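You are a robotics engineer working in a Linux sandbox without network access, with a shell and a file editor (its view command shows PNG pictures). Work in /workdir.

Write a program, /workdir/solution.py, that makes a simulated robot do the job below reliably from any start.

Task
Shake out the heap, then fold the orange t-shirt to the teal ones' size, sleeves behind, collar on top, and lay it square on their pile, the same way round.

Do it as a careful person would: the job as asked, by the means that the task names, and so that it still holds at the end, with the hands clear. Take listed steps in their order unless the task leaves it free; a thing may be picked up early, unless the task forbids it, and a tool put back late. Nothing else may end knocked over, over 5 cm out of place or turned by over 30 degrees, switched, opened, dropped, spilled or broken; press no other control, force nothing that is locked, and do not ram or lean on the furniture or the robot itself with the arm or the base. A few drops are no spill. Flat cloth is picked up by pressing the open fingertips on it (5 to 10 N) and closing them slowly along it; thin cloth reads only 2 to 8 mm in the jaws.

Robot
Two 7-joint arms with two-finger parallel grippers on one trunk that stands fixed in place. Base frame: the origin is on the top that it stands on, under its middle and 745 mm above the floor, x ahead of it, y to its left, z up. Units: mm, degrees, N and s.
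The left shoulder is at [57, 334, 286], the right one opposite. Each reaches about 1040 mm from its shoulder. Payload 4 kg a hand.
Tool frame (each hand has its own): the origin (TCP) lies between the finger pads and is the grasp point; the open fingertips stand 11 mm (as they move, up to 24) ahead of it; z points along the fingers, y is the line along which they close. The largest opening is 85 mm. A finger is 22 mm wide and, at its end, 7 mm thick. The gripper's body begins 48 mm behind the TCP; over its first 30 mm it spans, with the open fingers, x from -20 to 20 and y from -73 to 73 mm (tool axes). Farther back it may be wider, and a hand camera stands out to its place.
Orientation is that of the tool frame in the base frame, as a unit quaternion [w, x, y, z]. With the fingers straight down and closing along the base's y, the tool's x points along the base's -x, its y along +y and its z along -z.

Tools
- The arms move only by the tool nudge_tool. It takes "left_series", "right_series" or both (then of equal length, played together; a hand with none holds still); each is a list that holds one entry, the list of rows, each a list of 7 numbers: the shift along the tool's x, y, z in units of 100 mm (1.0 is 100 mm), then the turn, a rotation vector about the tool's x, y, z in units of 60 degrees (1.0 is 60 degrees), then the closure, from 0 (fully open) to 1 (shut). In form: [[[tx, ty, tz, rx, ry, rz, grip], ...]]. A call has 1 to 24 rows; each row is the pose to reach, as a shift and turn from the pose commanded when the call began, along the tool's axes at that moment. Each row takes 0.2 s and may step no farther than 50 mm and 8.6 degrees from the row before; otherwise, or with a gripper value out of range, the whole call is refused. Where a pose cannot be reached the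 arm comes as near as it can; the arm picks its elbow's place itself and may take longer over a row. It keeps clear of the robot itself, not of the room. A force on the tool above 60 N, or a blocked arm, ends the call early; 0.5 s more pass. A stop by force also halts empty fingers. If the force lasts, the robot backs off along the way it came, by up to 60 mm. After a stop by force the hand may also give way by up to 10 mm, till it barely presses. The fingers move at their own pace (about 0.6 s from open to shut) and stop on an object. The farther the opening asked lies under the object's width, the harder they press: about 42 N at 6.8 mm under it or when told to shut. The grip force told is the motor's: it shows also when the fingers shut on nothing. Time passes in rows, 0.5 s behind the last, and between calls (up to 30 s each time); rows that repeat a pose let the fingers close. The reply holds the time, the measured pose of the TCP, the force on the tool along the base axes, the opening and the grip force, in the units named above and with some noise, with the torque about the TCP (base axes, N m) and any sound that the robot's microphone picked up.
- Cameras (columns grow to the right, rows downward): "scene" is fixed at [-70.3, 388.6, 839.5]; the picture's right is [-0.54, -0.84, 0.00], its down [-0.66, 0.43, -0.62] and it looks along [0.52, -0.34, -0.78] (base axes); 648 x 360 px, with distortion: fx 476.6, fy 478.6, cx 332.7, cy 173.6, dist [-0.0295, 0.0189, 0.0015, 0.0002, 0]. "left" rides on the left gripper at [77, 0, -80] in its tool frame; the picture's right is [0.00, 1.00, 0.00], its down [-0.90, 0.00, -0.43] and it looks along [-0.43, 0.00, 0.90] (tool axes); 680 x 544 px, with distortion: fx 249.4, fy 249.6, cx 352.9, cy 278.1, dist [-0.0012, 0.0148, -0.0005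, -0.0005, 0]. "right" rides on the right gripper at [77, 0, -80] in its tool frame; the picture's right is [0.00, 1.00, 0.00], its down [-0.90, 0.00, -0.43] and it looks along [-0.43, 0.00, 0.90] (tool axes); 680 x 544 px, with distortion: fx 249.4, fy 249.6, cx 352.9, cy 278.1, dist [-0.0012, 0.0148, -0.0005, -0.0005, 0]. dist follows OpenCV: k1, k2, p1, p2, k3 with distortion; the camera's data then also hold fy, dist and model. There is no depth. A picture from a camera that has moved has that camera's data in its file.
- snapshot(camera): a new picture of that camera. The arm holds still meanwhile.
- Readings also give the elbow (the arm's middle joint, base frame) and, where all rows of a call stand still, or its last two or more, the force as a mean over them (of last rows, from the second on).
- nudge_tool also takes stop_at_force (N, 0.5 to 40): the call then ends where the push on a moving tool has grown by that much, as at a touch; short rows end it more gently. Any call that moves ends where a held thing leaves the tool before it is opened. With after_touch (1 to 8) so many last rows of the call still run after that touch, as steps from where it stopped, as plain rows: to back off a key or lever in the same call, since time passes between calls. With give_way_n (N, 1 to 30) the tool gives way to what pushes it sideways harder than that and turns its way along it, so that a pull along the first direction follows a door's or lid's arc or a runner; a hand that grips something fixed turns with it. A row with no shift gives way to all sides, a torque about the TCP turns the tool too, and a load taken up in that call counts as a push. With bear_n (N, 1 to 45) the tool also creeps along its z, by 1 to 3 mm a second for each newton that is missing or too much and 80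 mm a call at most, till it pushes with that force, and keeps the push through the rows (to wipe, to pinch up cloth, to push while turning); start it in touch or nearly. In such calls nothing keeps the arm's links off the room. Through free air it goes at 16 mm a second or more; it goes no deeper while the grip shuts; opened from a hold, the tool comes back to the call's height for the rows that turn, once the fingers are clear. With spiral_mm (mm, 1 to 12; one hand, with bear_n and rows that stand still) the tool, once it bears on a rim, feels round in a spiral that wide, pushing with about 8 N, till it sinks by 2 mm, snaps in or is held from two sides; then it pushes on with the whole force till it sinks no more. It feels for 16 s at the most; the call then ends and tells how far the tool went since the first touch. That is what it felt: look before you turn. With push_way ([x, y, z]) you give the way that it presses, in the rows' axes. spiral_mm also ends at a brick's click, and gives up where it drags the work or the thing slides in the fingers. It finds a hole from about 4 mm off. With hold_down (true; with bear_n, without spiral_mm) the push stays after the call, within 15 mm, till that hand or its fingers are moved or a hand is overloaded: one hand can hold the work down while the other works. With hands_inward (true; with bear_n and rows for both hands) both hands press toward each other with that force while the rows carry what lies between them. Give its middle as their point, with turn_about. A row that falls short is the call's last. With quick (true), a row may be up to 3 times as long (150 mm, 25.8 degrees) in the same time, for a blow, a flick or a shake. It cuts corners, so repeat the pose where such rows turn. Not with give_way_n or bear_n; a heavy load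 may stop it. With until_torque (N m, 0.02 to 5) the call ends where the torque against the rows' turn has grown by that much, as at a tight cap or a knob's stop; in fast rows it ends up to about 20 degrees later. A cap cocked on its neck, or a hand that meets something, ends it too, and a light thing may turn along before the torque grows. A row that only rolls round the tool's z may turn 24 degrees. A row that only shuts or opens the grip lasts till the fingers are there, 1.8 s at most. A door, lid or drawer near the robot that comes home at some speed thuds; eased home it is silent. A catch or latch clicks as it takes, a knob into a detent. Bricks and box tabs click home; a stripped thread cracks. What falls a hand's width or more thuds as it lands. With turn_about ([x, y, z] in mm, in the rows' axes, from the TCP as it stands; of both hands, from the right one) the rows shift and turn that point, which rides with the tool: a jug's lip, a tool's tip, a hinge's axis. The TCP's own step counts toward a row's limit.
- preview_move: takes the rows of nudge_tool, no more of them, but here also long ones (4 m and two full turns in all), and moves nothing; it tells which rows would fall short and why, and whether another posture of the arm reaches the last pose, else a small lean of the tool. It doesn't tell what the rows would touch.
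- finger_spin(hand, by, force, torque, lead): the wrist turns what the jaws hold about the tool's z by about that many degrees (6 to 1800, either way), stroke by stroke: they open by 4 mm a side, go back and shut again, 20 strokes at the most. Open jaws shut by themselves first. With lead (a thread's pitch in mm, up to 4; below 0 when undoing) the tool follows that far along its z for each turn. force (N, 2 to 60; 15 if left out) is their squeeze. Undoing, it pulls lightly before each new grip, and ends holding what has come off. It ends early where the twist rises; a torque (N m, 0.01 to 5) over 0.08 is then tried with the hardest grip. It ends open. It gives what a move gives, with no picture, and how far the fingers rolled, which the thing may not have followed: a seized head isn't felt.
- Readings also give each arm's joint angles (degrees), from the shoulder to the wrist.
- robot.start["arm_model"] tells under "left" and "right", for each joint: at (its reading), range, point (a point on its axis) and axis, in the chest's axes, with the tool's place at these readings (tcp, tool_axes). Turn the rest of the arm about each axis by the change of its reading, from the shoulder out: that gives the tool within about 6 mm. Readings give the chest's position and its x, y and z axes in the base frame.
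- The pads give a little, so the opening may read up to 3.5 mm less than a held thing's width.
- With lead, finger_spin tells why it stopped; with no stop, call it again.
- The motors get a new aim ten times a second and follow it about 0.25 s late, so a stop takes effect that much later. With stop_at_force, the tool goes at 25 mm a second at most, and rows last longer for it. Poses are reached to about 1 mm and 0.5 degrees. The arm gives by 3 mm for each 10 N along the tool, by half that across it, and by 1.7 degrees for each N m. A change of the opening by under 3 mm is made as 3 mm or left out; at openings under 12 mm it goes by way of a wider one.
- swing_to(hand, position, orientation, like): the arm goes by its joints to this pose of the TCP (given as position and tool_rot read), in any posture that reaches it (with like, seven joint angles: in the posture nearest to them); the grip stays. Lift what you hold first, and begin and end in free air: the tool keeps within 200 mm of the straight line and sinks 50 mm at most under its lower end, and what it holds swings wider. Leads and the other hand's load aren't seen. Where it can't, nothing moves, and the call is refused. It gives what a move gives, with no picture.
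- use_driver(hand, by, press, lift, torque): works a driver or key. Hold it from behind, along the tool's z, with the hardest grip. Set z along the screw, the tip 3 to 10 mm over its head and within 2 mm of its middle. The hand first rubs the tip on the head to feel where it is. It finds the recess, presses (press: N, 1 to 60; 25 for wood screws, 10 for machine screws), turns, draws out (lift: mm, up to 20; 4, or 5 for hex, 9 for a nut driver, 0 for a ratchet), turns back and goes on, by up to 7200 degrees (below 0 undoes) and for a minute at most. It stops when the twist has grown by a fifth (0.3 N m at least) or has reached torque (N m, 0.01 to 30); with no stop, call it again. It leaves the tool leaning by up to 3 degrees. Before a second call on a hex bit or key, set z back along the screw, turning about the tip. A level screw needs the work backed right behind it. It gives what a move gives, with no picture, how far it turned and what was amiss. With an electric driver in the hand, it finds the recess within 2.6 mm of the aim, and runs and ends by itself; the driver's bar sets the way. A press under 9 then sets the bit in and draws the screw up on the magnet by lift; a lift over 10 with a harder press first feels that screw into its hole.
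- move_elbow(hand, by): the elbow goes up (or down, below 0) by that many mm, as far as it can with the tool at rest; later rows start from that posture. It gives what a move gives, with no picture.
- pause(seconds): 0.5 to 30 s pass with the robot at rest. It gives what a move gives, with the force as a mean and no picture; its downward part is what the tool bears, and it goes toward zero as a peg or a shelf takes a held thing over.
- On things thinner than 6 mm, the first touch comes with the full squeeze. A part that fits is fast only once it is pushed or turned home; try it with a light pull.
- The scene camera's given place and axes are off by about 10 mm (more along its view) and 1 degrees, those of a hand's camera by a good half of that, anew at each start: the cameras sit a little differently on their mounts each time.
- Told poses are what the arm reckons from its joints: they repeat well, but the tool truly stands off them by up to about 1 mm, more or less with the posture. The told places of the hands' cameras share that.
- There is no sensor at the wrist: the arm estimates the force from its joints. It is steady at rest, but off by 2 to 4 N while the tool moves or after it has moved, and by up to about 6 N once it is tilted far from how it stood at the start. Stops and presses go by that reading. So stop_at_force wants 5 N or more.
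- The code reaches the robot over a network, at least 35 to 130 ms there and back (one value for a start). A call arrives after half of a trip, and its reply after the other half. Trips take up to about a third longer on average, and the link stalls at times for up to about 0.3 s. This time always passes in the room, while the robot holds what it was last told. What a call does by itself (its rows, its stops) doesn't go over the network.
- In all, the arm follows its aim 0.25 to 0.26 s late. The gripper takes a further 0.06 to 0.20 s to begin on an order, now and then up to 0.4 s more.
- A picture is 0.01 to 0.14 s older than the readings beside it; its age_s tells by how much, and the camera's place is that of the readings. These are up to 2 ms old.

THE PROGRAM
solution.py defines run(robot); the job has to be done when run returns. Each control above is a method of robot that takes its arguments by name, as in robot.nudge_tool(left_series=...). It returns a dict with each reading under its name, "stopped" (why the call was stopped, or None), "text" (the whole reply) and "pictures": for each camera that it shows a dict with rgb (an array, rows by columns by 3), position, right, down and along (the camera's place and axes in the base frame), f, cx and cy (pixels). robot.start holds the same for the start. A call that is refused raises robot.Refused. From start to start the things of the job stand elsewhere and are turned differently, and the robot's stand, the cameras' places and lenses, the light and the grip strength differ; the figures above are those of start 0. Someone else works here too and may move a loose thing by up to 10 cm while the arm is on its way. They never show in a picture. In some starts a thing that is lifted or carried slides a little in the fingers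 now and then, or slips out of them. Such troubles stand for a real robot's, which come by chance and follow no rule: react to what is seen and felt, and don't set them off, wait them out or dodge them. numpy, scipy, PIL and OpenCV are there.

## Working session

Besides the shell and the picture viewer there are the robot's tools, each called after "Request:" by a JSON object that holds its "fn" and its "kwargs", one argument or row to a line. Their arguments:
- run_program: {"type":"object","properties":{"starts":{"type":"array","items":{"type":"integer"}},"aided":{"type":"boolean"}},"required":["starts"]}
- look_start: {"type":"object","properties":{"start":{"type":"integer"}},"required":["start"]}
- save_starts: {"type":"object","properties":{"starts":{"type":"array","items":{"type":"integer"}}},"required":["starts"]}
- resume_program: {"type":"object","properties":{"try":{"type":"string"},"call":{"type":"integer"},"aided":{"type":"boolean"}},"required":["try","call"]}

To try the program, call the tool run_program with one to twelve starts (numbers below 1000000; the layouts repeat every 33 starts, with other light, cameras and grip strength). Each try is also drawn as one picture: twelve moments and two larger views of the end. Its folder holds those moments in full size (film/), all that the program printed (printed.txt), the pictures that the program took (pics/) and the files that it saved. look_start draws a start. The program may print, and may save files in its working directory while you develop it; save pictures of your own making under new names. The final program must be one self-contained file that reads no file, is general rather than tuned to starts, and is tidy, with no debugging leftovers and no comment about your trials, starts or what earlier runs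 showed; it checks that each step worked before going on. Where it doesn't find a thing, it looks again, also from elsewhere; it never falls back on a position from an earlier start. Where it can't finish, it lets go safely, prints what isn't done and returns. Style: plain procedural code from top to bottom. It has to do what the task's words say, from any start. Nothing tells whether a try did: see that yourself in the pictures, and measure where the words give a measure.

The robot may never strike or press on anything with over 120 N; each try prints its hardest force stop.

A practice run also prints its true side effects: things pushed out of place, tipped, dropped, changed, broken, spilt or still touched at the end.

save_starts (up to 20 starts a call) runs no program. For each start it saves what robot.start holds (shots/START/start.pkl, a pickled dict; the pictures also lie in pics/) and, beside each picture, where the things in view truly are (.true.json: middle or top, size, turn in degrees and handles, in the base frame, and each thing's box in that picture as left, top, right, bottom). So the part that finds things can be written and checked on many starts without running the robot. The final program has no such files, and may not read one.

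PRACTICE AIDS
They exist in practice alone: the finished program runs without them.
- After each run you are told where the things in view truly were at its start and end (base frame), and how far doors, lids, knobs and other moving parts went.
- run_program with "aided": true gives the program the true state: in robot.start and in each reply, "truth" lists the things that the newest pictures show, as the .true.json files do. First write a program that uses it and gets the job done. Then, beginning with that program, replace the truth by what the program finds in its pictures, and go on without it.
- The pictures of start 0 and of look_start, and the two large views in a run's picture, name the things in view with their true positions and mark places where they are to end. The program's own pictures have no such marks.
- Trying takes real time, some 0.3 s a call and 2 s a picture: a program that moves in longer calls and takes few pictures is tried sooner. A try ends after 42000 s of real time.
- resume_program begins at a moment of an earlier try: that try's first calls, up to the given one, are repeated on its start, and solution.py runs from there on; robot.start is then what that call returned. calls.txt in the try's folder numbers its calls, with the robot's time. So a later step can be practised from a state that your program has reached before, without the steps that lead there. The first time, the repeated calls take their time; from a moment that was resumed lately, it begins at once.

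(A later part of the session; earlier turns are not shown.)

```bash
cd /workdir; cat old/030src/c_see.py old/030src/f_run.py
```

```text
# ---------------------------------------------------------------- pictures

CELL = 2.0


def largest(mask):
    mask = ndimage.binary_opening(mask, iterations=2).astype(np.uint8)
    disc = cv2.getStructuringElement(cv2.MORPH_ELLIPSE, (7, 7))
    labels, count = ndimage.label(cv2.morphologyEx(mask, cv2.MORPH_CLOSE, disc))
    return ndimage.binary_fill_holes(labels == 1 + np.bincount(labels.ravel())[1:].argmax()) if count else labels > 0


def picture(k, shot):
    """A shot of hand k's camera without its distortion, cut off above the fingers, with its colours told apart."""
    lens = np.array([[shot["f"], 0, shot["cx"]], [0, shot.get("fy", shot["f"]), shot["cy"]], [0, 0, 1]], float)
    rgb = cv2.undistort(np.maximum(shot["rgb"], 1), lens, np.array(shot.get("dist", [0] * 5), float))
    rgb = rgb[:int(shot["cy"] + 0.1 * shot["f"])]
    return {"hand": k, "rgb": rgb, "shown": ndimage.binary_erosion(rgb.any(-1), iterations=3), **colours(rgb),
            "lens": lens, "place": np.array(shot["position"], float),
            "axes": np.array([shot[a] for a in ("right", "down", "along")], float)}


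def colours(rgb):
    """How orange, how green and how warm each pixel is, and a mask of all that is as warm as wood."""
    red, green, blue = np.moveaxis(np.log(cv2.GaussianBlur(rgb.astype(np.float32), (0, 0), 1) + 4), -1, 0)
    warm = (red - blue > 0.15) & (red - green > 0.07) & (red > 4)
    return {"tint": np.stack([1.3 * red - blue, green - (red + blue) / 2, red - blue], -1), "warm": warm}


def wood_tint(pics):
    """The table's tint in the pictures of one camera, taken just in front of the robot."""
    chart = grid(np.array([220, 0]), 0, 160, 300, 5)
    tints = [seen_at(p, p["tint"], chart, 0)[seen_at(p, np.uint8(p["warm"]), chart, 0) > 0] for p in pics]
    return np.median(np.vstack(tints), 0)


def remounted(pic, mount):
    """The picture with its camera shifted and turned a little."""
    return dict(pic, place=pic["place"] + mount[:3] @ pic["axes"],
                axes=Rot.from_rotvec(mount[3:], degrees=True).as_matrix() @ pic["axes"])


def calibrated(pic):
    """The picture with its camera set right, masks of the shirts and of wood, and how like the tray it looks."""
    wood = S["wood"][pic["hand"]]
    glow, green, warmth = np.moveaxis(pic["tint"] - wood, -1, 0)
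    wooden = pic["warm"] & (warmth > -0.45 * wood[2])
    teal = (green - warmth / 2 > 0.48) & (green > 0.07) & (pic["rgb"][..., 1] > 36)
    return dict(remounted(pic, S["mounts"][pic["hand"]]), orange=largest(wooden & (glow > 0.26)), teal=largest(teal),
                wood=wooden, tray=np.where(wooden, np.clip(green / 0.03 - 1, -1, 1), -1))


def snapshot(k):
    return calibrated(picture(k, call("snapshot", camera=HANDS[k])["pictures"][HANDS[k]]))


def rays(pic, pixels):
    ray = np.c_[pixels, np.ones(len(pixels))] @ np.linalg.inv(pic["lens"]).T @ pic["axes"]
    return ray / length(ray)[:, None]


def pixels_of(pic, points, z):
    seen = (np.insert(points, 2, z, axis=-1) - pic["place"]) @ (pic["lens"] @ pic["axes"]).T
    return np.where(seen[..., 2:] > 1, seen[..., :2] / np.maximum(seen[..., 2:], 1), -9).astype(np.float32)


def grid(centre, way, along, across, cell=CELL):
    """Points round a centre, in rows along a way and columns across it."""
    steps = [np.arange(-half, half + cell / 2, cell) for half in (along, across)]
    return centre + np.stack(np.meshgrid(*steps, indexing="ij"), -1) @ axes(way)


def seen_at(pic, image, points, z):
    """What an image of the picture's size holds at a grid of points; 0 where they are out of view."""
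    return cv2.remap(image, pixels_of(pic, points, z), None, cv2.INTER_LINEAR)


def match_features(views):
    """For pairs of views: their indices, and the pixels at which both show the same features."""
    chart, finder, found = grid(np.array([400, 50]), 0, 450, 600, 1.5), cv2.SIFT_create(900, contrastThreshold=0.008), []
    for pic in views:
        grey = cv2.cvtColor(pic["rgb"], cv2.COLOR_RGB2GRAY)
        inside = cv2.erode(seen_at(pic, pic["shown"].astype(np.uint8), chart, 0), np.ones((15, 15)))
        points, looks = finder.detectAndCompute(seen_at(pic, grey, chart, 0), inside)
        spots = chart[0, 0] + np.array([p.pt[::-1] for p in points]).reshape(-1, 2) * 1.5
        found.append((pixels_of(pic, spots, 0), looks))
    pairs = []
    for a in range(len(views)):
        for b in range(a):
            if min(len(found[a][0]), len(found[b][0])) > 5:
                near = cv2.BFMatcher().knnMatch(found[a][1], found[b][1], k=2)
                sure = [m for m, rival in near if m.distance < 0.75 * rival.distance]
                pairs.append((a, b, found[a][0][[m.queryIdx for m in sure]], found[b][0][[m.trainIdx for m in sure]]))
    return pairs


def crossings(views, pairs):
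    """For each pair of rays to one feature: the angle by which they miss each other, and the height at which they cross."""
    found = []
    for a, b, at_a, at_b in pairs:
        u, v, base = rays(views[a], at_a), rays(views[b], at_b), views[b]["place"] - views[a]["place"]
        normal, off_u, off_v = np.cross(u, v), np.cross(base, u), np.cross(base, v)
        found.append([normal @ base / np.hypot(length(off_u), length(off_v)),
                      views[a]["place"][2] + u[:, 2] * dot(off_v, normal) / dot(normal, normal)])
    return np.hstack(found)


def find_mounts(views):
    """How the hand cameras sit, so that rays to one feature meet, those to the table at height 0; and the pile's height."""
    pairs, usual = match_features(views), np.array([4, 4, 4, 0.35, 0.35, 0.35])
    kinds = [np.stack([p["wood"] & ~p["orange"] & (cv2.blur(p["tray"], (5, 5)) < 0), p["teal"]]) for p in views]
    kinds = [ndimage.binary_erosion(masks, np.ones((1, 9, 9))) for masks in kinds]
    on_table, on_pile = np.hstack([kinds[a][:, at[:, 1].astype(int), at[:, 0].astype(int)] for a, _, at, _ in pairs])
    require(on_pile.any(), "the pile's height cannot be made out")

    def crossed(x):
        return crossings([remounted(pic, x.reshape(2, 6)[pic["hand"]] * usual) for pic in views], pairs)

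    def misfit(x, scale):
        miss, z = crossed(x)
        return np.r_[x, np.tanh(np.r_[miss, z[on_table] / 1500] / scale) * scale / 0.002]

    x = np.zeros(12)
    for scale in (0.02, 0.007, 0.003):
        x = least_squares(misfit, x, args=(scale,), max_nfev=8).x
    return x.reshape(2, 6) * usual, np.median(crossed(x)[1, on_pile])


def best_fit(pic, score, corners, z, centre, ways, reach):
    """The place and way at which a polygon covers the highest score, and the mean score under it."""
    half = np.ceil(np.abs(corners).max(0) / CELL) * CELL
    shape = np.zeros((2 * half / CELL + 1).astype(int), np.float32)
    cv2.fillPoly(shape, [np.round((corners + half)[:, ::-1] / CELL).astype(np.int32)], 1)
    fits = []
    for way in ways:
        points = grid(centre, way, *(half + reach))
        match = cv2.matchTemplate(cv2.GaussianBlur(seen_at(pic, score, points, z), (0, 0), 2), shape, cv2.TM_CCORR)
        at = np.array(np.unravel_index(match.argmax(), match.shape))
        fits.append((centre + (at * CELL - reach) @ axes(way), way, match.max() / shape.sum()))
    return max(fits, key=lambda fit: fit[2])


def outline(pic, mask, z):
    """The edge of a mask on the level z, as points 2 mm apart that run anticlockwise."""
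    rims = cv2.findContours(cv2.resize(mask.astype(np.uint8), None, fx=3, fy=3), cv2.RETR_EXTERNAL, cv2.CHAIN_APPROX_NONE)[0]
    require(rims, "a shirt is not in view")
    ray = rays(pic, (max(rims, key=len)[:, 0] - 1) / 3)
    edge = pic["place"][:2] + ray[:, :2] * (z - pic["place"][2]) / np.minimum(ray[:, 2:], -0.05)
    edge = ndimage.gaussian_filter1d(edge, 3, axis=0, mode="wrap")
    walked = np.r_[0, length(np.diff(edge, axis=0)).cumsum()]
    return np.stack([np.interp(np.arange(0, walked[-1], CELL), walked, c) for c in edge.T], -1)


def find_table(pics):
    """The outward ways of the table's four edges and their distances, as far as the pictures show its top."""
    chart = grid(np.zeros(2), 0, 1100, 1100, 5)
    votes = sum(seen_at(p, np.float32(np.where(p["teal"] | p["wood"], 1.5, -1) * p["shown"]), chart, 0) for p in pics)
    votes, fits = np.sign(votes) - np.float32(0.03), []
    for way in range(-60, 30):
        at = ((grid(np.zeros(2), way, 1000, 1000, 5) + 1100) / 5).astype(np.float32)
        score = cv2.remap(votes, at[..., 1], at[..., 0], cv2.INTER_LINEAR)
        spans = [(170, 260), (170, 260)]
        for axis in (0, 1, 0, 1):
            sums = np.moveaxis(score, axis, 0)[:, slice(*spans[1 - axis])].sum(1).cumsum()
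            spans[axis] = sums[:200].argmin(), 200 + sums[200:].argmax()
        (back, front), (right, left) = (np.array(spans) - 200) * 5.0
        fits.append((np.diff(sums[list(spans[1])])[0], way + 90.0 * np.arange(4), np.array([front, left, -back, -right])))
    return max(fits, key=lambda fit: fit[0])[1:]


def rectangle(edge):
    """The centre, way and half sizes of the smallest rectangle round some points, with its way along its length."""
    centre, size, way = cv2.minAreaRect(edge.astype(np.float32))
    return np.array(centre), way + 90 * (size[0] < size[1]), np.sort(size)[::-1] / 2


def find_pile(pic, top):
    """The pile, from a picture taken above it; its way runs from the collar to the fold."""
    rims, ways = [outline(pic, pic["teal"], z) for z in (top - 6, 12)], np.arange(360.0)
    middle = rims[0].mean(0)
    reach = np.min([np.interp(ways, heading(rim - middle), length(rim - middle), period=360) for rim in rims], 0)
    edge = middle + (reach * unit(ways)).T
    centre, way, half = rectangle(edge)
    require(half[1] > half[0] / 2, "what looks teal is no pile of shirts")
    ends = (edge - centre) @ unit(way)
    hollow = -box_distance(edge, centre, way, half)
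    if hollow[ends > 0.6 * half[0]].mean() > hollow[ends < -0.6 * half[0]].mean():
        way += 180
    half[1] = find_band(edge, way)[3].mean()
    return {"centre": centre, "way": wrap(way), "half": half, "top": top, "edge": local(edge, centre, way), "pic": pic}


def find_tray(pic, sizes):
    """The tray under the pile, with the one of some half sizes that fits it best."""
    pile, score = S["pile"], np.float32(np.where(pic["orange"] | pic["teal"] | ~pic["shown"], 0, pic["tray"] + 0.2))
    fits = [(*best_fit(pic, score, box_corners(half), 10, pile["centre"], pile["way"] + np.arange(-10, 11), 70), half)
            for half in sizes]
    centre, way, _, half = max(fits, key=lambda fit: fit[2] * fit[3].prod())
    return {"centre": centre, "way": way, "half": half}


# ---------------------------------------------------------------- the shirt's outline

def area(edge):
    return cv2.contourArea(edge.astype(np.float32))


def extreme(edge, way, slack=1.5):
    """The middle of the part of an outline that reaches farthest in a way."""
    reach = edge @ unit(way)
    return edge[reach > reach.max() - slack].mean(0)


def end_at(points, across, end=1):
    """How far an outline, given along and across, reaches toward its far (1) or near (-1) end at some places across."""
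    off = np.abs(points[:, 1] - np.array(across)[..., None])
    return np.where(off < off.min(-1, keepdims=True) + 2, end * points[:, 0], -np.inf).max(-1)


def side_at(points, along, side):
    """How far an outline reaches to its left (1) or right (-1) at some places along."""
    return end_at(points[:, ::-1], along, side)


def find_collar(points):
    """The middle between the two peaks that a collar makes in the far end of an outline, and how marked they are."""
    across = np.arange(-50, 51, 2.0)
    ends = np.maximum(end_at(points, across[:, None] + [-72, -52, 0, 52, 72]), points[:, 0].max() - 45)
    score = ndimage.gaussian_filter1d(ends @ [-0.35, 0.85, -1, 0.85, -0.35], 2)
    return np.array([ends[score.argmax(), [1, 3]].mean(), across[score.argmax()]]), score.max()


def neckline(pic, collar, way, z):
    """How dark a seam arcs across the way from a collar's tips, at the depth of a front neckline."""
    deep, across = np.mgrid[25:90, -40:41]
    arcs = collar + np.stack([deep - across ** 2 / 65, across], -1) @ axes(way)
    shade = np.log(seen_at(pic, np.float32(pic["rgb"][..., :2].sum(-1)), arcs, z).mean(1) + 1)
    return (ndimage.grey_closing(shade, 15) - shade)[12:-12].max()


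def find_axis(edge, way, sides=SIDES, half=0):
    """Of a shirt at full length: the hem's middle, the way and distance to the collar, and how clearly that shows.

    The middle is taken to lie half in from the given sides.
    """
    hem = edge.mean(0)
    for _ in range(3):
        points = local(edge, hem, way)
        waist = 80 - np.median(end_at(points, np.arange(-40, 41, 10), -1))
        across = np.mean([s * (np.median(side_at(points, waist + np.arange(-30, 31, 10), s)) - half) for s in sides])
        collar, clear = find_collar(points - (waist, across))
        hem, way = hem + (waist, across) @ axes(way) - 80 * unit(way + heading(collar)), way + heading(collar)
    return hem, way, length(collar) + 80, clear


def find_band(edge, way):
    """Of a shirt with its sides folded in: its middle, way and length, and its half widths from the near end on."""
    centre = edge.mean(0)
    for _ in range(4):
        points = local(edge, centre, way)
        near, far = points[:, 0].min(), points[:, 0].max()
        along = np.linspace(near + 38, far - 38, 9)
        halves = np.array([side_at(points, along, s) for s in SIDES])
        slope, off = np.polyfit(along - along.mean(), (halves[0] - halves[1]) / 2, 1)
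        centre, way = centre + (along.mean(), off) @ axes(way), way + np.degrees(np.arctan(slope))
    return centre, way, far - near, halves


# ---------------------------------------------------------------- the job

def perform(step, *arguments):
    """Do a step, let go safely if it fails, and look at what came of it."""
    try:
        step(*arguments)
    except Setback as trouble:
        print(f"{step.__name__}: {trouble}.")
        set_down()
    see_shirt()


def holds(check, *arguments):
    try:
        return check(*arguments)
    except Setback:
        return False


def achieve(check, step, tries, *arguments):
    """Repeat a step, biting a little deeper each time, until its check holds; tells whether it does."""
    for attempt in range(tries):
        if not holds(check, *arguments):
            perform(step, 5 * attempt, *arguments)
    return holds(check, *arguments)


def spread_flat():
    """Shake the shirt out and lay it face down; tells whether it lies so."""
    perform(shake_out, 6 * is_open())
    if not achieve(is_open, shake_out, 2):
        return False
    achieve(is_spread, shake_out, 1)
    if achieve(is_flat, lay_flat, 2):
        achieve(is_smooth, lay_flat, 1)
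    return holds(is_flat)


def fold_and_stack():
    """Take the shirt from wherever it lies onto the pile; gives what is not done, or None."""
    if not spread_flat():
        return "the shirt is not spread flat"
    if not all(achieve(is_side_folded, fold_side, 3, side) for side in SIDES):
        return "the shirt's sides are not folded in"
    achieve(is_folded, fold_in_half, 3)
    for attempt in range(4):
        if is_folded() and not is_on_pile():
            perform(lay_on_pile, 3 * attempt)
    if not is_folded():
        return "the shirt is not folded to size"
    return None if is_on_pile() else "the shirt does not lie square on the pile"


def do_shirt():
    """Fold and stack the shirt, beginning anew after a mishap, and check the result."""
    undone = fold_and_stack()
    while undone and S["now"]["time"] < S["start"] + PATIENCE:
        undone = fold_and_stack()
    require(not undone, undone)
    achieve(is_flush, pat_sides, 2)
    require(np.abs([*overhang(), overhang().sum(0)]).max() < 25, "the shirt does not quite match the others' size and edges")
    require(collar_shows(), "the collar is not seen in the middle on top")


def do_job(robot):
    """Make room, do the shirt, and put the tray back."""
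    home = None
    try:
        get_bearings(robot)
        place = better_tray_place()
        if place:
            home = tray_place()
            move_tray(*place)
            see_shirt()
        require(achieve(is_off_tray, free_shirt, 3), "the shirt is caught on the tray")
        S["room"] = flat_room([tray_place()])[0][1:]
        do_shirt()
    except Setback as trouble:
        print(f"Not done: {trouble}.")
    if home and not put_tray_back(*home):
        print("Not done: the tray is not back in its place.")


def run(robot):
    try:
        do_job(robot)
    except Knock as knock:
        print(f"Not done: the job is broken off, as an arm has met something unforeseen ({knock}).")
        set_down()
```

```bash
cd /workdir; cat old/030src/d_steps.py
```

```text
# ---------------------------------------------------------------- going, looking, pinching

LEAD = 5


def swing(k, q):
    """Take arm k to a pose by its joints, with the elbow up; tells whether it could."""
    try:
        call("swing_to", hand=HANDS[k], position=behind(q, TIP).tolist(),
             orientation=np.roll(orient(q).as_quat(), 1).tolist(), like=[float(j) for j in arm(k, q)[1]])
    except Setback:
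        return False
    S["aim"][k, :6] = measured(k)[:6]
    require(not S["now"].get("stopped"), "an arm has met something on its way")
    return True


def travel(pairs):
    """Move the empty hands through free air, and put an arm's posture right where it drifts."""
    for part in np.array_split(np.array(pairs), (len(pairs) + 1) // 2):
        try:
            track(part, 110)
        except Setback:
            if S["now"].get("stopped"):
                break
        for k, q in enumerate(part[-1]):
            if np.abs(wrap(reading(k, "joint angles") - arm(k, q)[1])).max() > 25:
                swing(k, q)
    for k in (0, 1, 0):
        if length(measured(k)[:6] - pairs[-1][k, :6]) > 6:
            swing(k, pairs[-1][k])
        S["aim"][k, :6] = measured(k)[:6]


def reachable(pairs):
    try:
        return elbows_clear(pairs) and "short" not in call("preview_move", **series(pairs[:24]))["text"]
    except Setback:
        return False


def approach(path, turns=(0, 180)):
    """Bring the hands over the start of a path; gives the path as they can follow it."""
    path = [[alter(q, (0, 0, 100)) for q in path[0]], *path]
    for margin, rank in ((12, 0), (28, 0), (20, 1), (20, 2)):
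        pairs = plan(path, margin, LEAD, turns)[rank % len(turns) ** 2]
        travel(pairs[:LEAD + 1])
        if length(S["aim"] - pairs[LEAD]).max() < 30 and reachable(pairs[LEAD + 1:]):
            return pairs[LEAD + 1:]
    raise Setback("the arms cannot follow the path")


def onward(path):
    """A path as the hands can follow it from where they stand."""
    for margin in (12, 28, 45):
        pairs = plan(path, margin)[0]
        if reachable(pairs):
            return pairs
    raise Setback("the arms cannot follow the path")


def alone(k, poses):
    """A path for hand k, with the other hand waiting aside."""
    waiting = aside(1 - k, poses)
    return [[q, waiting][::SIDES[k]] for q in poses]


def easiest(choices):
    """Of choices of a hand, its poses and a price, the index of the one that strains the arm least."""
    return np.argmin([price + sum(arm_strain(k, wound(k, np.array(poses)), 25)[1:]).max() for k, poses, price in choices])


def view(centre, way, height):
    """A picture from above a place, with its long side along a way."""
    choices = []
    for k in (0, 1):
        for turn in (90, 270):
            for lean in range(-20, 40, 4):
                q = frame(centre, way + turn)(70 - 0.12 * height, 0, 0, opening=85)
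                q[4:6] = lean * unit(heading(SHOULDERS[k, :2] - centre))
                poses = wound(k, alter(q, back=height)[None])
                choices.append((k, poses, lean ** 2 + 0.2 * np.abs(poses[0] - S["aim"][k])[[0, 1, 3]].sum()))
    k, poses, _ = choices[easiest(choices)]
    travel(plan(alone(k, poses), 15, LEAD)[0])
    return snapshot(k)


def survey(height):
    """Pictures all over the table from both hands."""
    views = []
    for x, ys, yaw in ((330, (170, -170), 90), (300, (200, -200), 0), (380, (300, -230), -90)):
        pair = np.array([[x, y, height, 180 + s * yaw, 0, 0, 85] for s, y in zip(SIDES, ys)], float)
        if not views:
            for k in [k for k in (0, 1) if not swing(k, pair[k])]:
                swing(k, pair[k])
        travel([pair])
        views += [snapshot(k) for k in (0, 1)]
    return views


def spot(colour, pics):
    """Roughly where a colour lies on the table, or None."""
    chart = grid(np.array([300, 0]), 0, 700, 800, 10)
    votes = sum(seen_at(p, np.float32(p[colour] - 0.4 * p["shown"]), chart, 20) for p in pics)
    found = largest((votes > 0.3) & (past_edges(chart).max(-1) < 0))
    return chart[found].mean(0) if found.any() else None


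def look(colour, centre, way, height):
    """A picture from above that shows all of the shirts of one colour; searches where they are not as expected."""
    for attempt in range(6):
        if centre is None:
            centre = spot(colour, survey(400 - 25 * attempt))
        if centre is not None:
            pic = view(centre, way, height)
            if pic[colour].sum() < 1500 or area(outline(pic, pic[colour], 10)) > 220000:
                centre = None
                continue
            edge = outline(pic, pic[colour], 10)
            cut = seen_at(pic, np.uint8(ndimage.binary_erosion(pic["shown"], iterations=2)), edge[None], 10)[0] == 0
            edge = local(edge, centre, way)
            off = (edge.max(0) + edge.min(0)) / 2
            if length(off) < 45 + 15 * attempt and cut.sum() < 12 + 8 * attempt ** 2:
                return pic
            if cut.any():
                off += 30 * unit(heading(edge[cut].mean(0) - off))
            centre = centre + off @ axes(way)
    raise Setback(f"no {colour} shirt is to be seen")


def follow_pile(pic):
    """Correct the pile's place from a picture in which the orange shirt covers some of it."""
    pile = S["pile"]
    score = np.float32(np.select([pic["orange"], pic["teal"], pic["shown"]], [0, 1, -1], -0.2))
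    kept, best = (best_fit(pic, score, pile["edge"], pile["top"] - 6, pile["centre"], pile["way"] + turns, reach)
                  for turns, reach in ((np.zeros(1), 0), (np.arange(-24, 25, 2), 120)))
    if best[2] > kept[2] + 0.08:
        pile.update(centre=best[0], way=best[1])
    pile["pic"] = pic


def see_pile():
    """Look where the pile and its tray stand."""
    pile, edge = S["pile"], S["shirt"]["edge"]
    if distance_to("pile", np.vstack([edge, edge.mean(0)])).min() < 0:
        follow_pile(view(pile["centre"], pile["way"], 330))
    else:
        found = find_pile(look("teal", pile["centre"], pile["way"], 330), pile["top"])
        pile.update(centre=found["centre"], way=pile["way"] + wrap(2 * (found["way"] - pile["way"])) / 2, pic=found["pic"])
    S["tray"] = find_tray(pile["pic"], [S["tray"]["half"]])


def expect(centre, way, height, thickness, end):
    """Note where the shirt is about to lie, from what height to look at it, and by which end to take it next."""
    S["shirt"].update(centre=centre, way=way, height=height, thickness=thickness, end=end)


def see_shirt():
    """Look at the orange shirt and note its outline."""
    shirt = S["shirt"]
    pic, z = look("orange", shirt["centre"], shirt["way"], shirt["height"]), shirt["thickness"]
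    if distance_to("pile", outline(pic, pic["orange"], z).mean(0)) < 0:
        z += S["pile"]["top"]
        follow_pile(pic)
    edge = outline(pic, pic["orange"], z)
    shirt.update(pic=pic, edge=edge, centre=edge.mean(0), z=z)


def check_unmoved(hands, pic, colour, z):
    """Check from close by that the cloth under some hands still lies as in an earlier picture.

    A second doubt straight after the fresh look that the first has led to is put down to the light.
    """
    changed = 0
    for k in hands:
        near, points = snapshot(k), grid(S["aim"][k, :2], 0, 70, 70)
        then, now, *shown = (seen_at(p, np.uint8(p[name]), points, z) > 0 for name in (colour, "shown") for p in (pic, near))
        changed = max(changed, ndimage.binary_erosion((then != now) & shown[0] & shown[1], iterations=3).sum())
    S["doubt"] = changed > 200 and not S["doubt"]
    require(not S["doubt"], f"the {colour} cloth seems to have moved")


def check_held():
    require(all(reading(k, "finger_gap") >= 1 for k in (0, 1)), "a hand holds nothing")


def touch(k, q):
    """The height at which hand k meets something as it comes down from a pose."""
    pair = S["aim"].copy()
    pair[k] = q
    track([pair])
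    pair[k, 2] = 2
    try:
        track([pair], 5, stop_at_force=8)
    except Setback:
        pass
    return S["aim"][k, 2]


def pinch(opened, shut):
    """Set the open fingertips down and close them slowly; rows that also stir the hand keep their pace."""
    corner = np.outer([8 * abs(orient(q).apply([1, 0, 0])[2]) for q in opened], np.eye(7)[2])
    opened, steps = opened + corner, int(np.ceil(opened[:, 6].min() / 14))
    keys = list(subdivide([[alter(q, back=by) for q in opened] for by in (14, 0, -0.3)], 22))
    for i in range(1, steps + 2):
        pair = opened + min(1, i / steps) * (shut - opened) * [1, 1, 0, 0, 0, 0, 1]
        keys.append([alter(q, orient(q).apply([0.8 * (-1) ** i, 0, 0])) for q in pair])
    track(keys)
    check_held()


def let_go(pairs):
    """Open the fingers where they stand, then draw off through some pairs of poses."""
    track([[alter(q, (0, 0, up), opening=gone[6]) for q, gone in zip(S["aim"], pairs[0])] for up in (1.5, 3)])
    track(pairs)


def by_rim(side, by=0, turn=0, yaw=90):
    """Poses that take the tray by the rim of its side 0, 1, 2 or 3, shift and turn it, and leave it."""
    (centre, way), rim = tray_place(), S["tray"]["half"][side % 2] - 3
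    stations = (0, 0, 5.5, 22), (0, 0, 5.5, 0), (0.5, 0, 5.5, 0), (1, 0, 5.5, 0), (1, 6, 25, 20), (1, 30, 120, 20)
    return [frame(centre + t * by, way + 90 * side + t * turn)(rim + out, 0, z, yaw, opening, (18, 0))
            for t, out, z, opening in stations]


def slide_tray(centre, way):
    """Take the pile's tray by its rim, where that is free, and slide it over the table to a place."""
    tray, pile, shirt, choices = S["tray"], S["pile"], S["shirt"], []
    by, turn = centre - tray["centre"], wrap(way - tray["way"])
    for side in range(4):
        for k, yaw in ((0, 90), (0, 270), (1, 90), (1, 270)):
            poses = by_rim(side, by, turn, yaw)
            free = min(distance_to("pile", poses[0]), length(shirt["edge"] - poses[0][:2]).min() + 8)
            choices.append((k, poses, 20 * over(28 - free) - 0.3 * by @ unit(tray["way"] + 90 * side)))
    k, poses, _ = choices[easiest(choices)]
    pairs, loaded = approach(alone(k, poses), (0,)), distance_to("pile", shirt["edge"].mean(0)) < 0
    check_unmoved([k], pile["pic"], *(("orange", shirt["z"]) if loaded else ("teal", pile["top"])))
    pinch(*pairs[:2])
    track(pairs[2:4], 20)

    def carried(points):
        return centre + local(points, tray["centre"], tray["way"]) @ axes(way)

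    if loaded:
        shirt["edge"] = carried(shirt["edge"])
    pile.update(centre=carried(pile["centre"]), way=pile["way"] + turn)
    tray.update(centre=centre, way=way)
    let_go(pairs[4:])


def move_tray(centre, way):
    """Slide the tray until it is seen to stand at a place; tells whether it does."""
    for _ in range(4):
        try:
            slide_tray(centre, way)
        except Setback as trouble:
            print(f"slide_tray: {trouble}.")
            set_down()
        see_pile()
        if length(centre - S["tray"]["centre"]) < 25 and abs(wrap(way - S["tray"]["way"])) < 15:
            return True
    return False


def put_tray_back(centre, way):
    """Slide the tray back to where it stood, unless the shirt is left in its way; tells whether it is there."""
    edge = S["shirt"]["edge"]
    if distance_to("pile", edge.mean(0)) > 0 and box_distance(edge, centre, way, S["tray"]["half"]).min() < 0:
        return False
    try:
        see_pile()
        return move_tray(centre, way)
    except Setback:
        return False


def get_bearings(robot):
    """Survey the table, set the cameras right, and find the pile, its tray and the heap."""
    S.clear()
    S.update(robot=robot, now=robot.start, start=robot.start["time"], model=robot.start["arm_model"], shirt={}, doubt=False,
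             mounts=np.zeros((2, 6)), wood=np.zeros((2, 3)), table=(90.0 * np.arange(4), np.array([600, 450, 200, 450])))
    S["aim"] = np.array([measured(k) for k in (0, 1)])
    views = [picture(k, robot.start["pictures"][HANDS[k]]) for k in (0, 1)] + survey(380)
    S["wood"] = [wood_tint(views[k::2]) for k in (0, 1)]
    views = [calibrated(pic) for pic in views]
    S["table"] = find_table(views)
    views.append(look("teal", spot("teal", views), S["table"][0][0], 330))
    S["mounts"], top = find_mounts(views)
    views = [calibrated(pic) for pic in views]
    S["table"] = find_table(views)
    S["pile"] = find_pile(views[-1], top)
    S["tray"] = find_tray(views[-1], [S["pile"]["half"] + margin for margin in range(24, 50, 4)])
    S["tray"] = find_tray(views[-1], grid(S["tray"]["half"], 0, 4, 4).reshape(-1, 2))
    expect(spot("orange", views), S["table"][0][0], 330, 10, 1)
    see_shirt()
```

```bash
cd /workdir; cat old/030src/e_cloth.py
```

```text
# ---------------------------------------------------------------- holding the shirt

def both(at, rows, opening=0):
    """Mirrored pairs of poses, closing along the way, from rows of along, across, z and the wrists' lean along."""
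    return [[at(along, s * across, z, 90, opening, (lean, 0)) for s in SIDES] for along, across, z, lean in rows]


def leaving(pair, away):
    """Pairs of poses in which the open hands stroke off from a pair, each by its shift, and rise."""
    return [[alter(q, np.add(by, (0, 0, up)), opening=30) for q, by in zip(pair, away)] for up in (0, 110)]


def shift(way, along, across=0, up=4):
    return [*((along, across) @ axes(way)), up]


def off_tray(point, way):
    """A point of the shirt's edge, moved in along a way as far as it takes for a pinch there to miss the tray's rim."""
    points = point[:2] + np.outer(np.arange(0, 81, 4), unit(way))
    return points[np.argmax(distance_to("tray", points) > 22)]


def take(path):
    """Pinch the shirt from the first pair of a path to the second; gives the rest as the hands can follow it."""
    path = np.array(path)
    path[:3, :, 2] += S["pile"]["top"] * (distance_to("tray", path[1]) < 15)
    pairs = approach(path)
    hands = np.nonzero(pairs[1, :, 6] == 0)[0]
    check_unmoved(hands, S["shirt"]["pic"], "orange", S["shirt"]["z"])
    for k in hands[distance_to("tray", pairs[1, hands]) < 15]:
        pairs[:2, k, 2] = touch(k, alter(pairs[0, k], (0, 0, 40)))
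    pinch(*pairs[:2])
    return pairs[2:]


def lay(pairs, halt=0):
    """Carry what is pinched along a path, with a halt after so many pairs, and leave it by the last two."""
    if halt:
        track(pairs[:halt])
        check_held()
    track(pairs[halt:-2])
    let_go(pairs[-2:])


def set_down():
    """After a setback: lower what still hangs from the hands onto the free part of the table, let go and rise."""
    holding = [k for k, q in enumerate(S["aim"]) if q[6] == 0 and q[2] > 130 and reading(k, "finger_gap") > 1]
    try:
        if holding:
            half = np.clip(length(S["aim"][0, :2] - S["aim"][1, :2]) / 2, 70, 110)
            hem, way = S["room"]
            at = frame(hem - np.mean([SIDES[k] for k in holding]) * 50 * unit(way + 90), way)
            track(onward(both(at, [(120, half, S["aim"][:, 2].max(), 0), (260, half, 70, 0)])))
    except (Setback, Knock) as trouble:
        print(f"Could not lower the shirt: {trouble}.")
    try:
        let_go([[alter(q, back=np.clip(150 - q[2], 5, 120), opening=max(q[6], 30)) for q in S["aim"]]])
    except (Setback, Knock) as trouble:
        print(f"Could not draw back: {trouble}.")


# ---------------------------------------------------------------- how the shirt lies

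def coverage():
    """The shirt's area, counted in folded ones."""
    return area(S["shirt"]["edge"]) / area(S["pile"]["edge"])


def hem_corners():
    """The left and right corner at the end where a spread shirt has its hem."""
    shirt = S["shirt"]
    way = shirt["way"]
    for _ in range(2):
        found = np.array([extreme(shirt["edge"], way + s * (90 - 45 * shirt["end"])) for s in SIDES])
        way = heading(found[0] - found[1]) - 90
    return found


def between(ends):
    """The middle between two places to pinch, the way square to their line, and half their distance."""
    way = wrap(heading(ends[0] - ends[1]) - 90)
    left, right = (off_tray(end, way - s * 90) for end, s in zip(ends, SIDES))
    return (left + right) / 2, way, length(left - right) / 2


def far_ends():
    """The two ends of the shirt to shake it by, the left one first: of a spread shirt, its sleeves."""
    edge = S["shirt"]["edge"]
    if is_open():
        return np.array([extreme(edge, S["shirt"]["way"] + s * (90 + 15 * S["shirt"]["end"]), 12) for s in SIDES])
    way = max(S["table"][0][0] + np.arange(-65, 115), key=lambda a: np.ptp(edge @ unit(a + 90)))
    for _ in range(5):
        way = heading(extreme(edge, way + 90, 22) - extreme(edge, way - 90, 22)) - 90
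    return np.array([extreme(edge, way + s * 107, 12) for s in SIDES])


def body(side=0):
    """The hem's middle, the way, the length and the outline of a shirt at full length, judged without the given side."""
    edge = S["shirt"]["edge"]
    half = S["shirt"]["waist"] if side > 0 else S["pile"]["half"][1]
    hem, way, tall, collar = find_axis(edge, S["shirt"]["way"], [-side] if side else SIDES, half)
    require(tall > 3.4 * S["pile"]["half"][0] and collar > 3, "the shirt does not lie at full length")
    return hem, way, tall, local(edge, hem, way)


def band():
    return find_band(S["shirt"]["edge"], S["shirt"]["way"])


def is_open():
    return coverage() > 1.7


def is_spread():
    left, right = hem_corners()
    return is_open() and 3 < length(left - right) / S["pile"]["half"][1] < 4


def is_flat():
    _, _, tall, points = body()
    halves = np.array([side_at(points, [70, 110, 150, 190, tall - 90], s) for s in SIDES])
    S["shirt"]["waist"] = halves[:, :2].mean()
    halves /= S["pile"]["half"][1]
    return S["shirt"]["end"] < 0 and coverage() > 3.33 and halves.min() > 1.53 and halves[:, :3].max() < 2.12


def is_smooth():
    """Whether the flat shirt has no large wrinkles, and no part of its hem tucked under."""
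    points = body()[3]
    return coverage() > 3.45 and abs(np.diff(end_at(points, np.multiply(SIDES, S["shirt"]["waist"] - 22), -1))[0]) < 20


def is_side_folded(side):
    _, _, tall, points = body(side)
    return side_at(points, np.linspace(40, tall - 45, 12), side).max() < S["pile"]["half"][1] + 21


def is_folded():
    """Whether the shirt is a packet of about the folded ones' size."""
    _, _, tall, halves = band()
    along, across = 2 * (S["pile"]["half"] + ROUNDING)
    return -45 < tall - along < 60 and abs(halves.sum(0).max() - across) < 50


def overhang():
    """How far the shirt reaches beyond the pile: at its far and left edge, and at its near and right one."""
    pile = S["pile"]
    points = local(S["shirt"]["edge"], pile["centre"], pile["way"])
    return np.array([points.max(0), -points.min(0)]) - pile["half"] - ROUNDING


def is_on_pile():
    (centre, way, _, _), pile, (far, near) = band(), S["pile"], overhang()[:, 0]
    square = abs(wrap(way - pile["way"])) < 9 and abs(local(centre, pile["centre"], pile["way"])[1]) < 17
    return square and (max(abs(far), abs(near)) < 22 or abs(far - near) < 16)


def is_flush():
    return overhang()[:, 1].max() < 11


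def collar_shows():
    """Whether the front of the collar lies on top, in the middle of the near end."""
    (centre, way, _, _), shirt = band(), S["shirt"]
    collar, _ = find_collar(local(shirt["edge"], centre, way + 180))
    seams = [neckline(shirt["pic"], centre - (collar + (0, off)) @ axes(way), way, shirt["z"]) for off in range(-12, 13, 4)]
    return abs(collar[1]) < 25 and max(seams) > 0.035


# ---------------------------------------------------------------- the steps; each may be told to bite deeper

def free_shirt(deeper):
    """Hold the tray by its far rim and pull away the cloth that has caught on it."""
    edge, (centre, way) = S["shirt"]["edge"], tray_place()
    caught = edge[distance_to("tray", edge).argmin()]
    at = frame(caught, heading(edge[length(edge - caught) < 50].mean(0) - caught))
    side = round((heading(centre - caught) - way) / 90)
    pull = [at(34 + deeper + by, 0, z, 0, opening, (14, 0))
            for by, z, opening in ((0, 0, 45), (0, 0, 0), (10, 7, 0), (66, 7, 0), (66, 25, 30), (66, 120, 30))]
    pairs = approach(np.swapaxes([by_rim(side), pull], 0, 1))
    pinch(*pairs[:2])
    track(pairs[2:4], 10)
    let_go(pairs[4:])


def shake_out(deeper):
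    """Lift the shirt by two far ends, draw them apart, shake it, and draw it toward the robot onto the table."""
    (middle, way, half), air = between(far_ends()), frame(np.array([420, 0]), S["room"][1] / 2)
    heap, half, widest = frame(middle, way), half - 6 - deeper, 2.45 * S["pile"]["half"][1]
    path = [[heap(0, s * half, 0, 90, opening, (0, s * 15)) for s in SIDES] for opening in (45, 0)]
    half = min(half + 20, widest - 10)
    pairs = take(path + both(heap, [(0, half, 130, 0)]) + both(air, [(0, half, 370, 0), (0, widest, 350, 0)]))
    track(pairs[:2])
    check_held()
    try:
        track(pairs[2:], 10, stop_at_force=6)
        half = widest
    except Setback:
        half = length(S["aim"][0, :2] - S["aim"][1, :2]) / 2 - 12
    check_held()
    low, high = onward(both(air, [(0, half - 4, 320, 0), (0, half - 8, 430, 0)]))
    track([low] + [high, high, low, low] * 3, 140)
    check_held()
    _, hem, way = spread_room([tray_place()], half)[0]
    path = both(frame(hem, way), [(110, half, 340, 0), *np.c_[spread_path(half), np.zeros(4)]])
    expect(hem - 145 * unit(way), way, 390, 5, 1)
    lay(onward(path + leaving(path[-1], [shift(way, 0, s * 12, 12) for s in SIDES])), 1)


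def lay_flat(deeper):
    """Lift the shirt by the corners of its hem and draw it toward the robot onto the table, so that it lies face down.

    It is drawn over the table twice: it hangs with a belly toward the side it lay on, and only lands smooth on that side.
    """
    middle, way, half = between(hem_corners())
    now, half, inward = frame(middle, way), half - 14, -S["shirt"]["end"] * (12 + deeper)
    hem, way = S["room"]
    stroke = [(along, half + 3, z, 0) for along, z in ((355, 400), (505, 445), (452, 417), (387, 373), (222, 190), (85, 42))]
    path = both(now, [(inward, half, -1, 0)], 45) + both(now, [(inward, half, -1, 0), (2 * inward, half, 70, 0)])
    path += both(frame(hem, way), 2 * stroke + [(45, half, 6, 0)])
    pairs = take(path + leaving(path[-1], [shift(way, -40, s * 5, -3) for s in SIDES]))
    expect(hem + 214 * unit(way), way, 390, 5, -1)
    lay(pairs, 3)


def fold_side(deeper, side):
    """Fold the left (1) or right (-1) side over the back, at the hem and at the sleeve, or where it still sticks out."""
    hem, way, tall, points = body(side)
    at, half = frame(hem, way), S["pile"]["half"][1]
    corner = extreme(points[points[:, 0] < 120], side * 135)
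    cuff = extreme(points[points[:, 0] > tall / 2], side * 84, 8)
    places = [(corner[0] + 16, half - 7, 35, 4), (cuff[0], half - 7.5 - 3.5 * side, 55, -4)]
    if side_at(points, [corner[0] + 16, cuff[0]], side).min() < half + 19:
        places = [(np.clip(extreme(points, side * 90, 8)[0], 16, tall - 40), half, 35, 4)]
    paths = []
    for along, crease, stroke, up in places:
        rim = off_tray(at(along, side * side_at(points, along, side), 0), way - side * 90)
        grip = side * local(rim, hem, way)[1] - 26 - deeper / 2
        radius = max(grip - crease, 8)
        poses = [at(along, side * (grip + 20), -1, opening=40), at(along, side * grip, -1)]
        poses += [at(along, side * (grip - radius * (1 - np.cos(t))), max(0.85 * radius * np.sin(t), 18 - 2 * side),
                     lean=(0, -side * 20 * t / np.pi)) for t in np.radians([35, 75, 120, 180])]
        paths.append(poses + [q for q, in leaving(poses[-1:], [shift(way, 0, -side * stroke, up)])])
    if len(paths) == 2:
        pairs = take(np.swapaxes(paths, 0, 1))
    else:
        pairs = take(alone(easiest([(k, paths[0], 0) for k in (0, 1)]), paths[0]))
    expect(hem + (tall / 2, -50 * (side > 0)) @ axes(way), way, 340, 7, -1)
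    lay(pairs)


def fold_in_half(deeper):
    """Fold the hem over the back toward the collar, to the length of the folded ones."""
    centre, way, tall, halves = band()
    require(tall > 3.4 * S["pile"]["half"][0], "the shirt does not lie at full length")
    at, across = frame(centre, way), (halves[:, 0] - 17) * SIDES
    grips = 15 + deeper - end_at(local(S["shirt"]["edge"], centre, way), across, -1)
    droop = 0.5 * max(past_edges(at(tall / 2, 0, 0)).max(), 0)
    crease = tall / 2 + droop - 2 * S["pile"]["half"][0] - 22
    path = [[at(a, b, 0, 90, opening) for a, b in zip(grips, across)] for opening in (45, 0)]
    for t in np.radians([30, 65, 100, 140, 180]):
        path.append([at(crease - r * np.cos(t), b, max(0.85 * r * np.sin(t), 32), 90, 0, (30 * t / np.pi, 0))
                     for r, b in zip(crease - grips, across)])
    pairs = take(path + leaving(path[-1], [shift(way, 20)] * 2))
    expect(centre + (crease + 125) * unit(way), way, 300, 15, -1)
    lay(pairs)


def lay_on_pile(deeper):
    """Lift the folded shirt by its fold, so that its front faces the robot, and draw it onto the pile, collar first."""
    see_pile()
    (centre, way, tall, halves), pile, end = band(), S["pile"], S["shirt"]["end"]
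    across = (halves[:, 0 if end < 0 else -1] - 20) * SIDES
    along = end * (end_at(local(S["shirt"]["edge"], centre, way), across, end) - 11 - deeper)
    now, then = frame(centre, way), frame(pile["centre"], way + wrap(pile["way"] - way))
    half, top, last = np.ptp(across) / 2, pile["top"] + 6, pile["half"][0] - 31
    clear = top + max(tall, 2 * pile["half"][0]) - 28
    path = [[now(a, b, 3, 90, opening) for a, b in zip(along, across)] for opening in (50, 0)]
    path += both(now, [(along.mean() - 15 * end, half, 90, 0), (along.mean() - 110 * end, half, clear + 35, 0)])
    path += both(then, [(last - 250, half, clear + 28, 0), (last - 200, half, clear, 0), (last - 135, half, clear - 45, 10),
                        (last - 35, half, top + 48, 25), (last, half, top + 15, 30)])
    pairs = take(path + leaving(path[-1], [shift(pile["way"], 25)] * 2))
    expect(pile["centre"], pile["way"], 300, 18, 1)
    lay(pairs, 3)


def pat_sides(deeper):
    """Where the sides of the shirt overhang the pile most, stroke them up and pat them inward."""
    pile, paths = S["pile"], []
    at, points = frame(pile["centre"], pile["way"]), local(S["shirt"]["edge"], pile["centre"], pile["way"])
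    flush, top = pile["half"][1] + ROUNDING + 14, pile["top"] + 9
    for s, beyond in zip(SIDES, overhang()[:, 1]):
        along = np.clip(extreme(points, s * 90, 6)[0], 25 - pile["half"][0], pile["half"][0] - 25)
        out, push = 9 + max(beyond, 0), (17 + deeper) * (beyond > 5)
        stroke = (out, top - 21), (2, top - 21), (0, top), (-push, top), (out, top + 5), (out, 150)
        paths.append([at(along, s * (flush + across), z, 90, 26) for across, z in stroke])
    pairs = approach(np.swapaxes(paths, 0, 1))
    check_unmoved([0], S["shirt"]["pic"], "orange", S["shirt"]["z"])
    track(pairs, 22)
```

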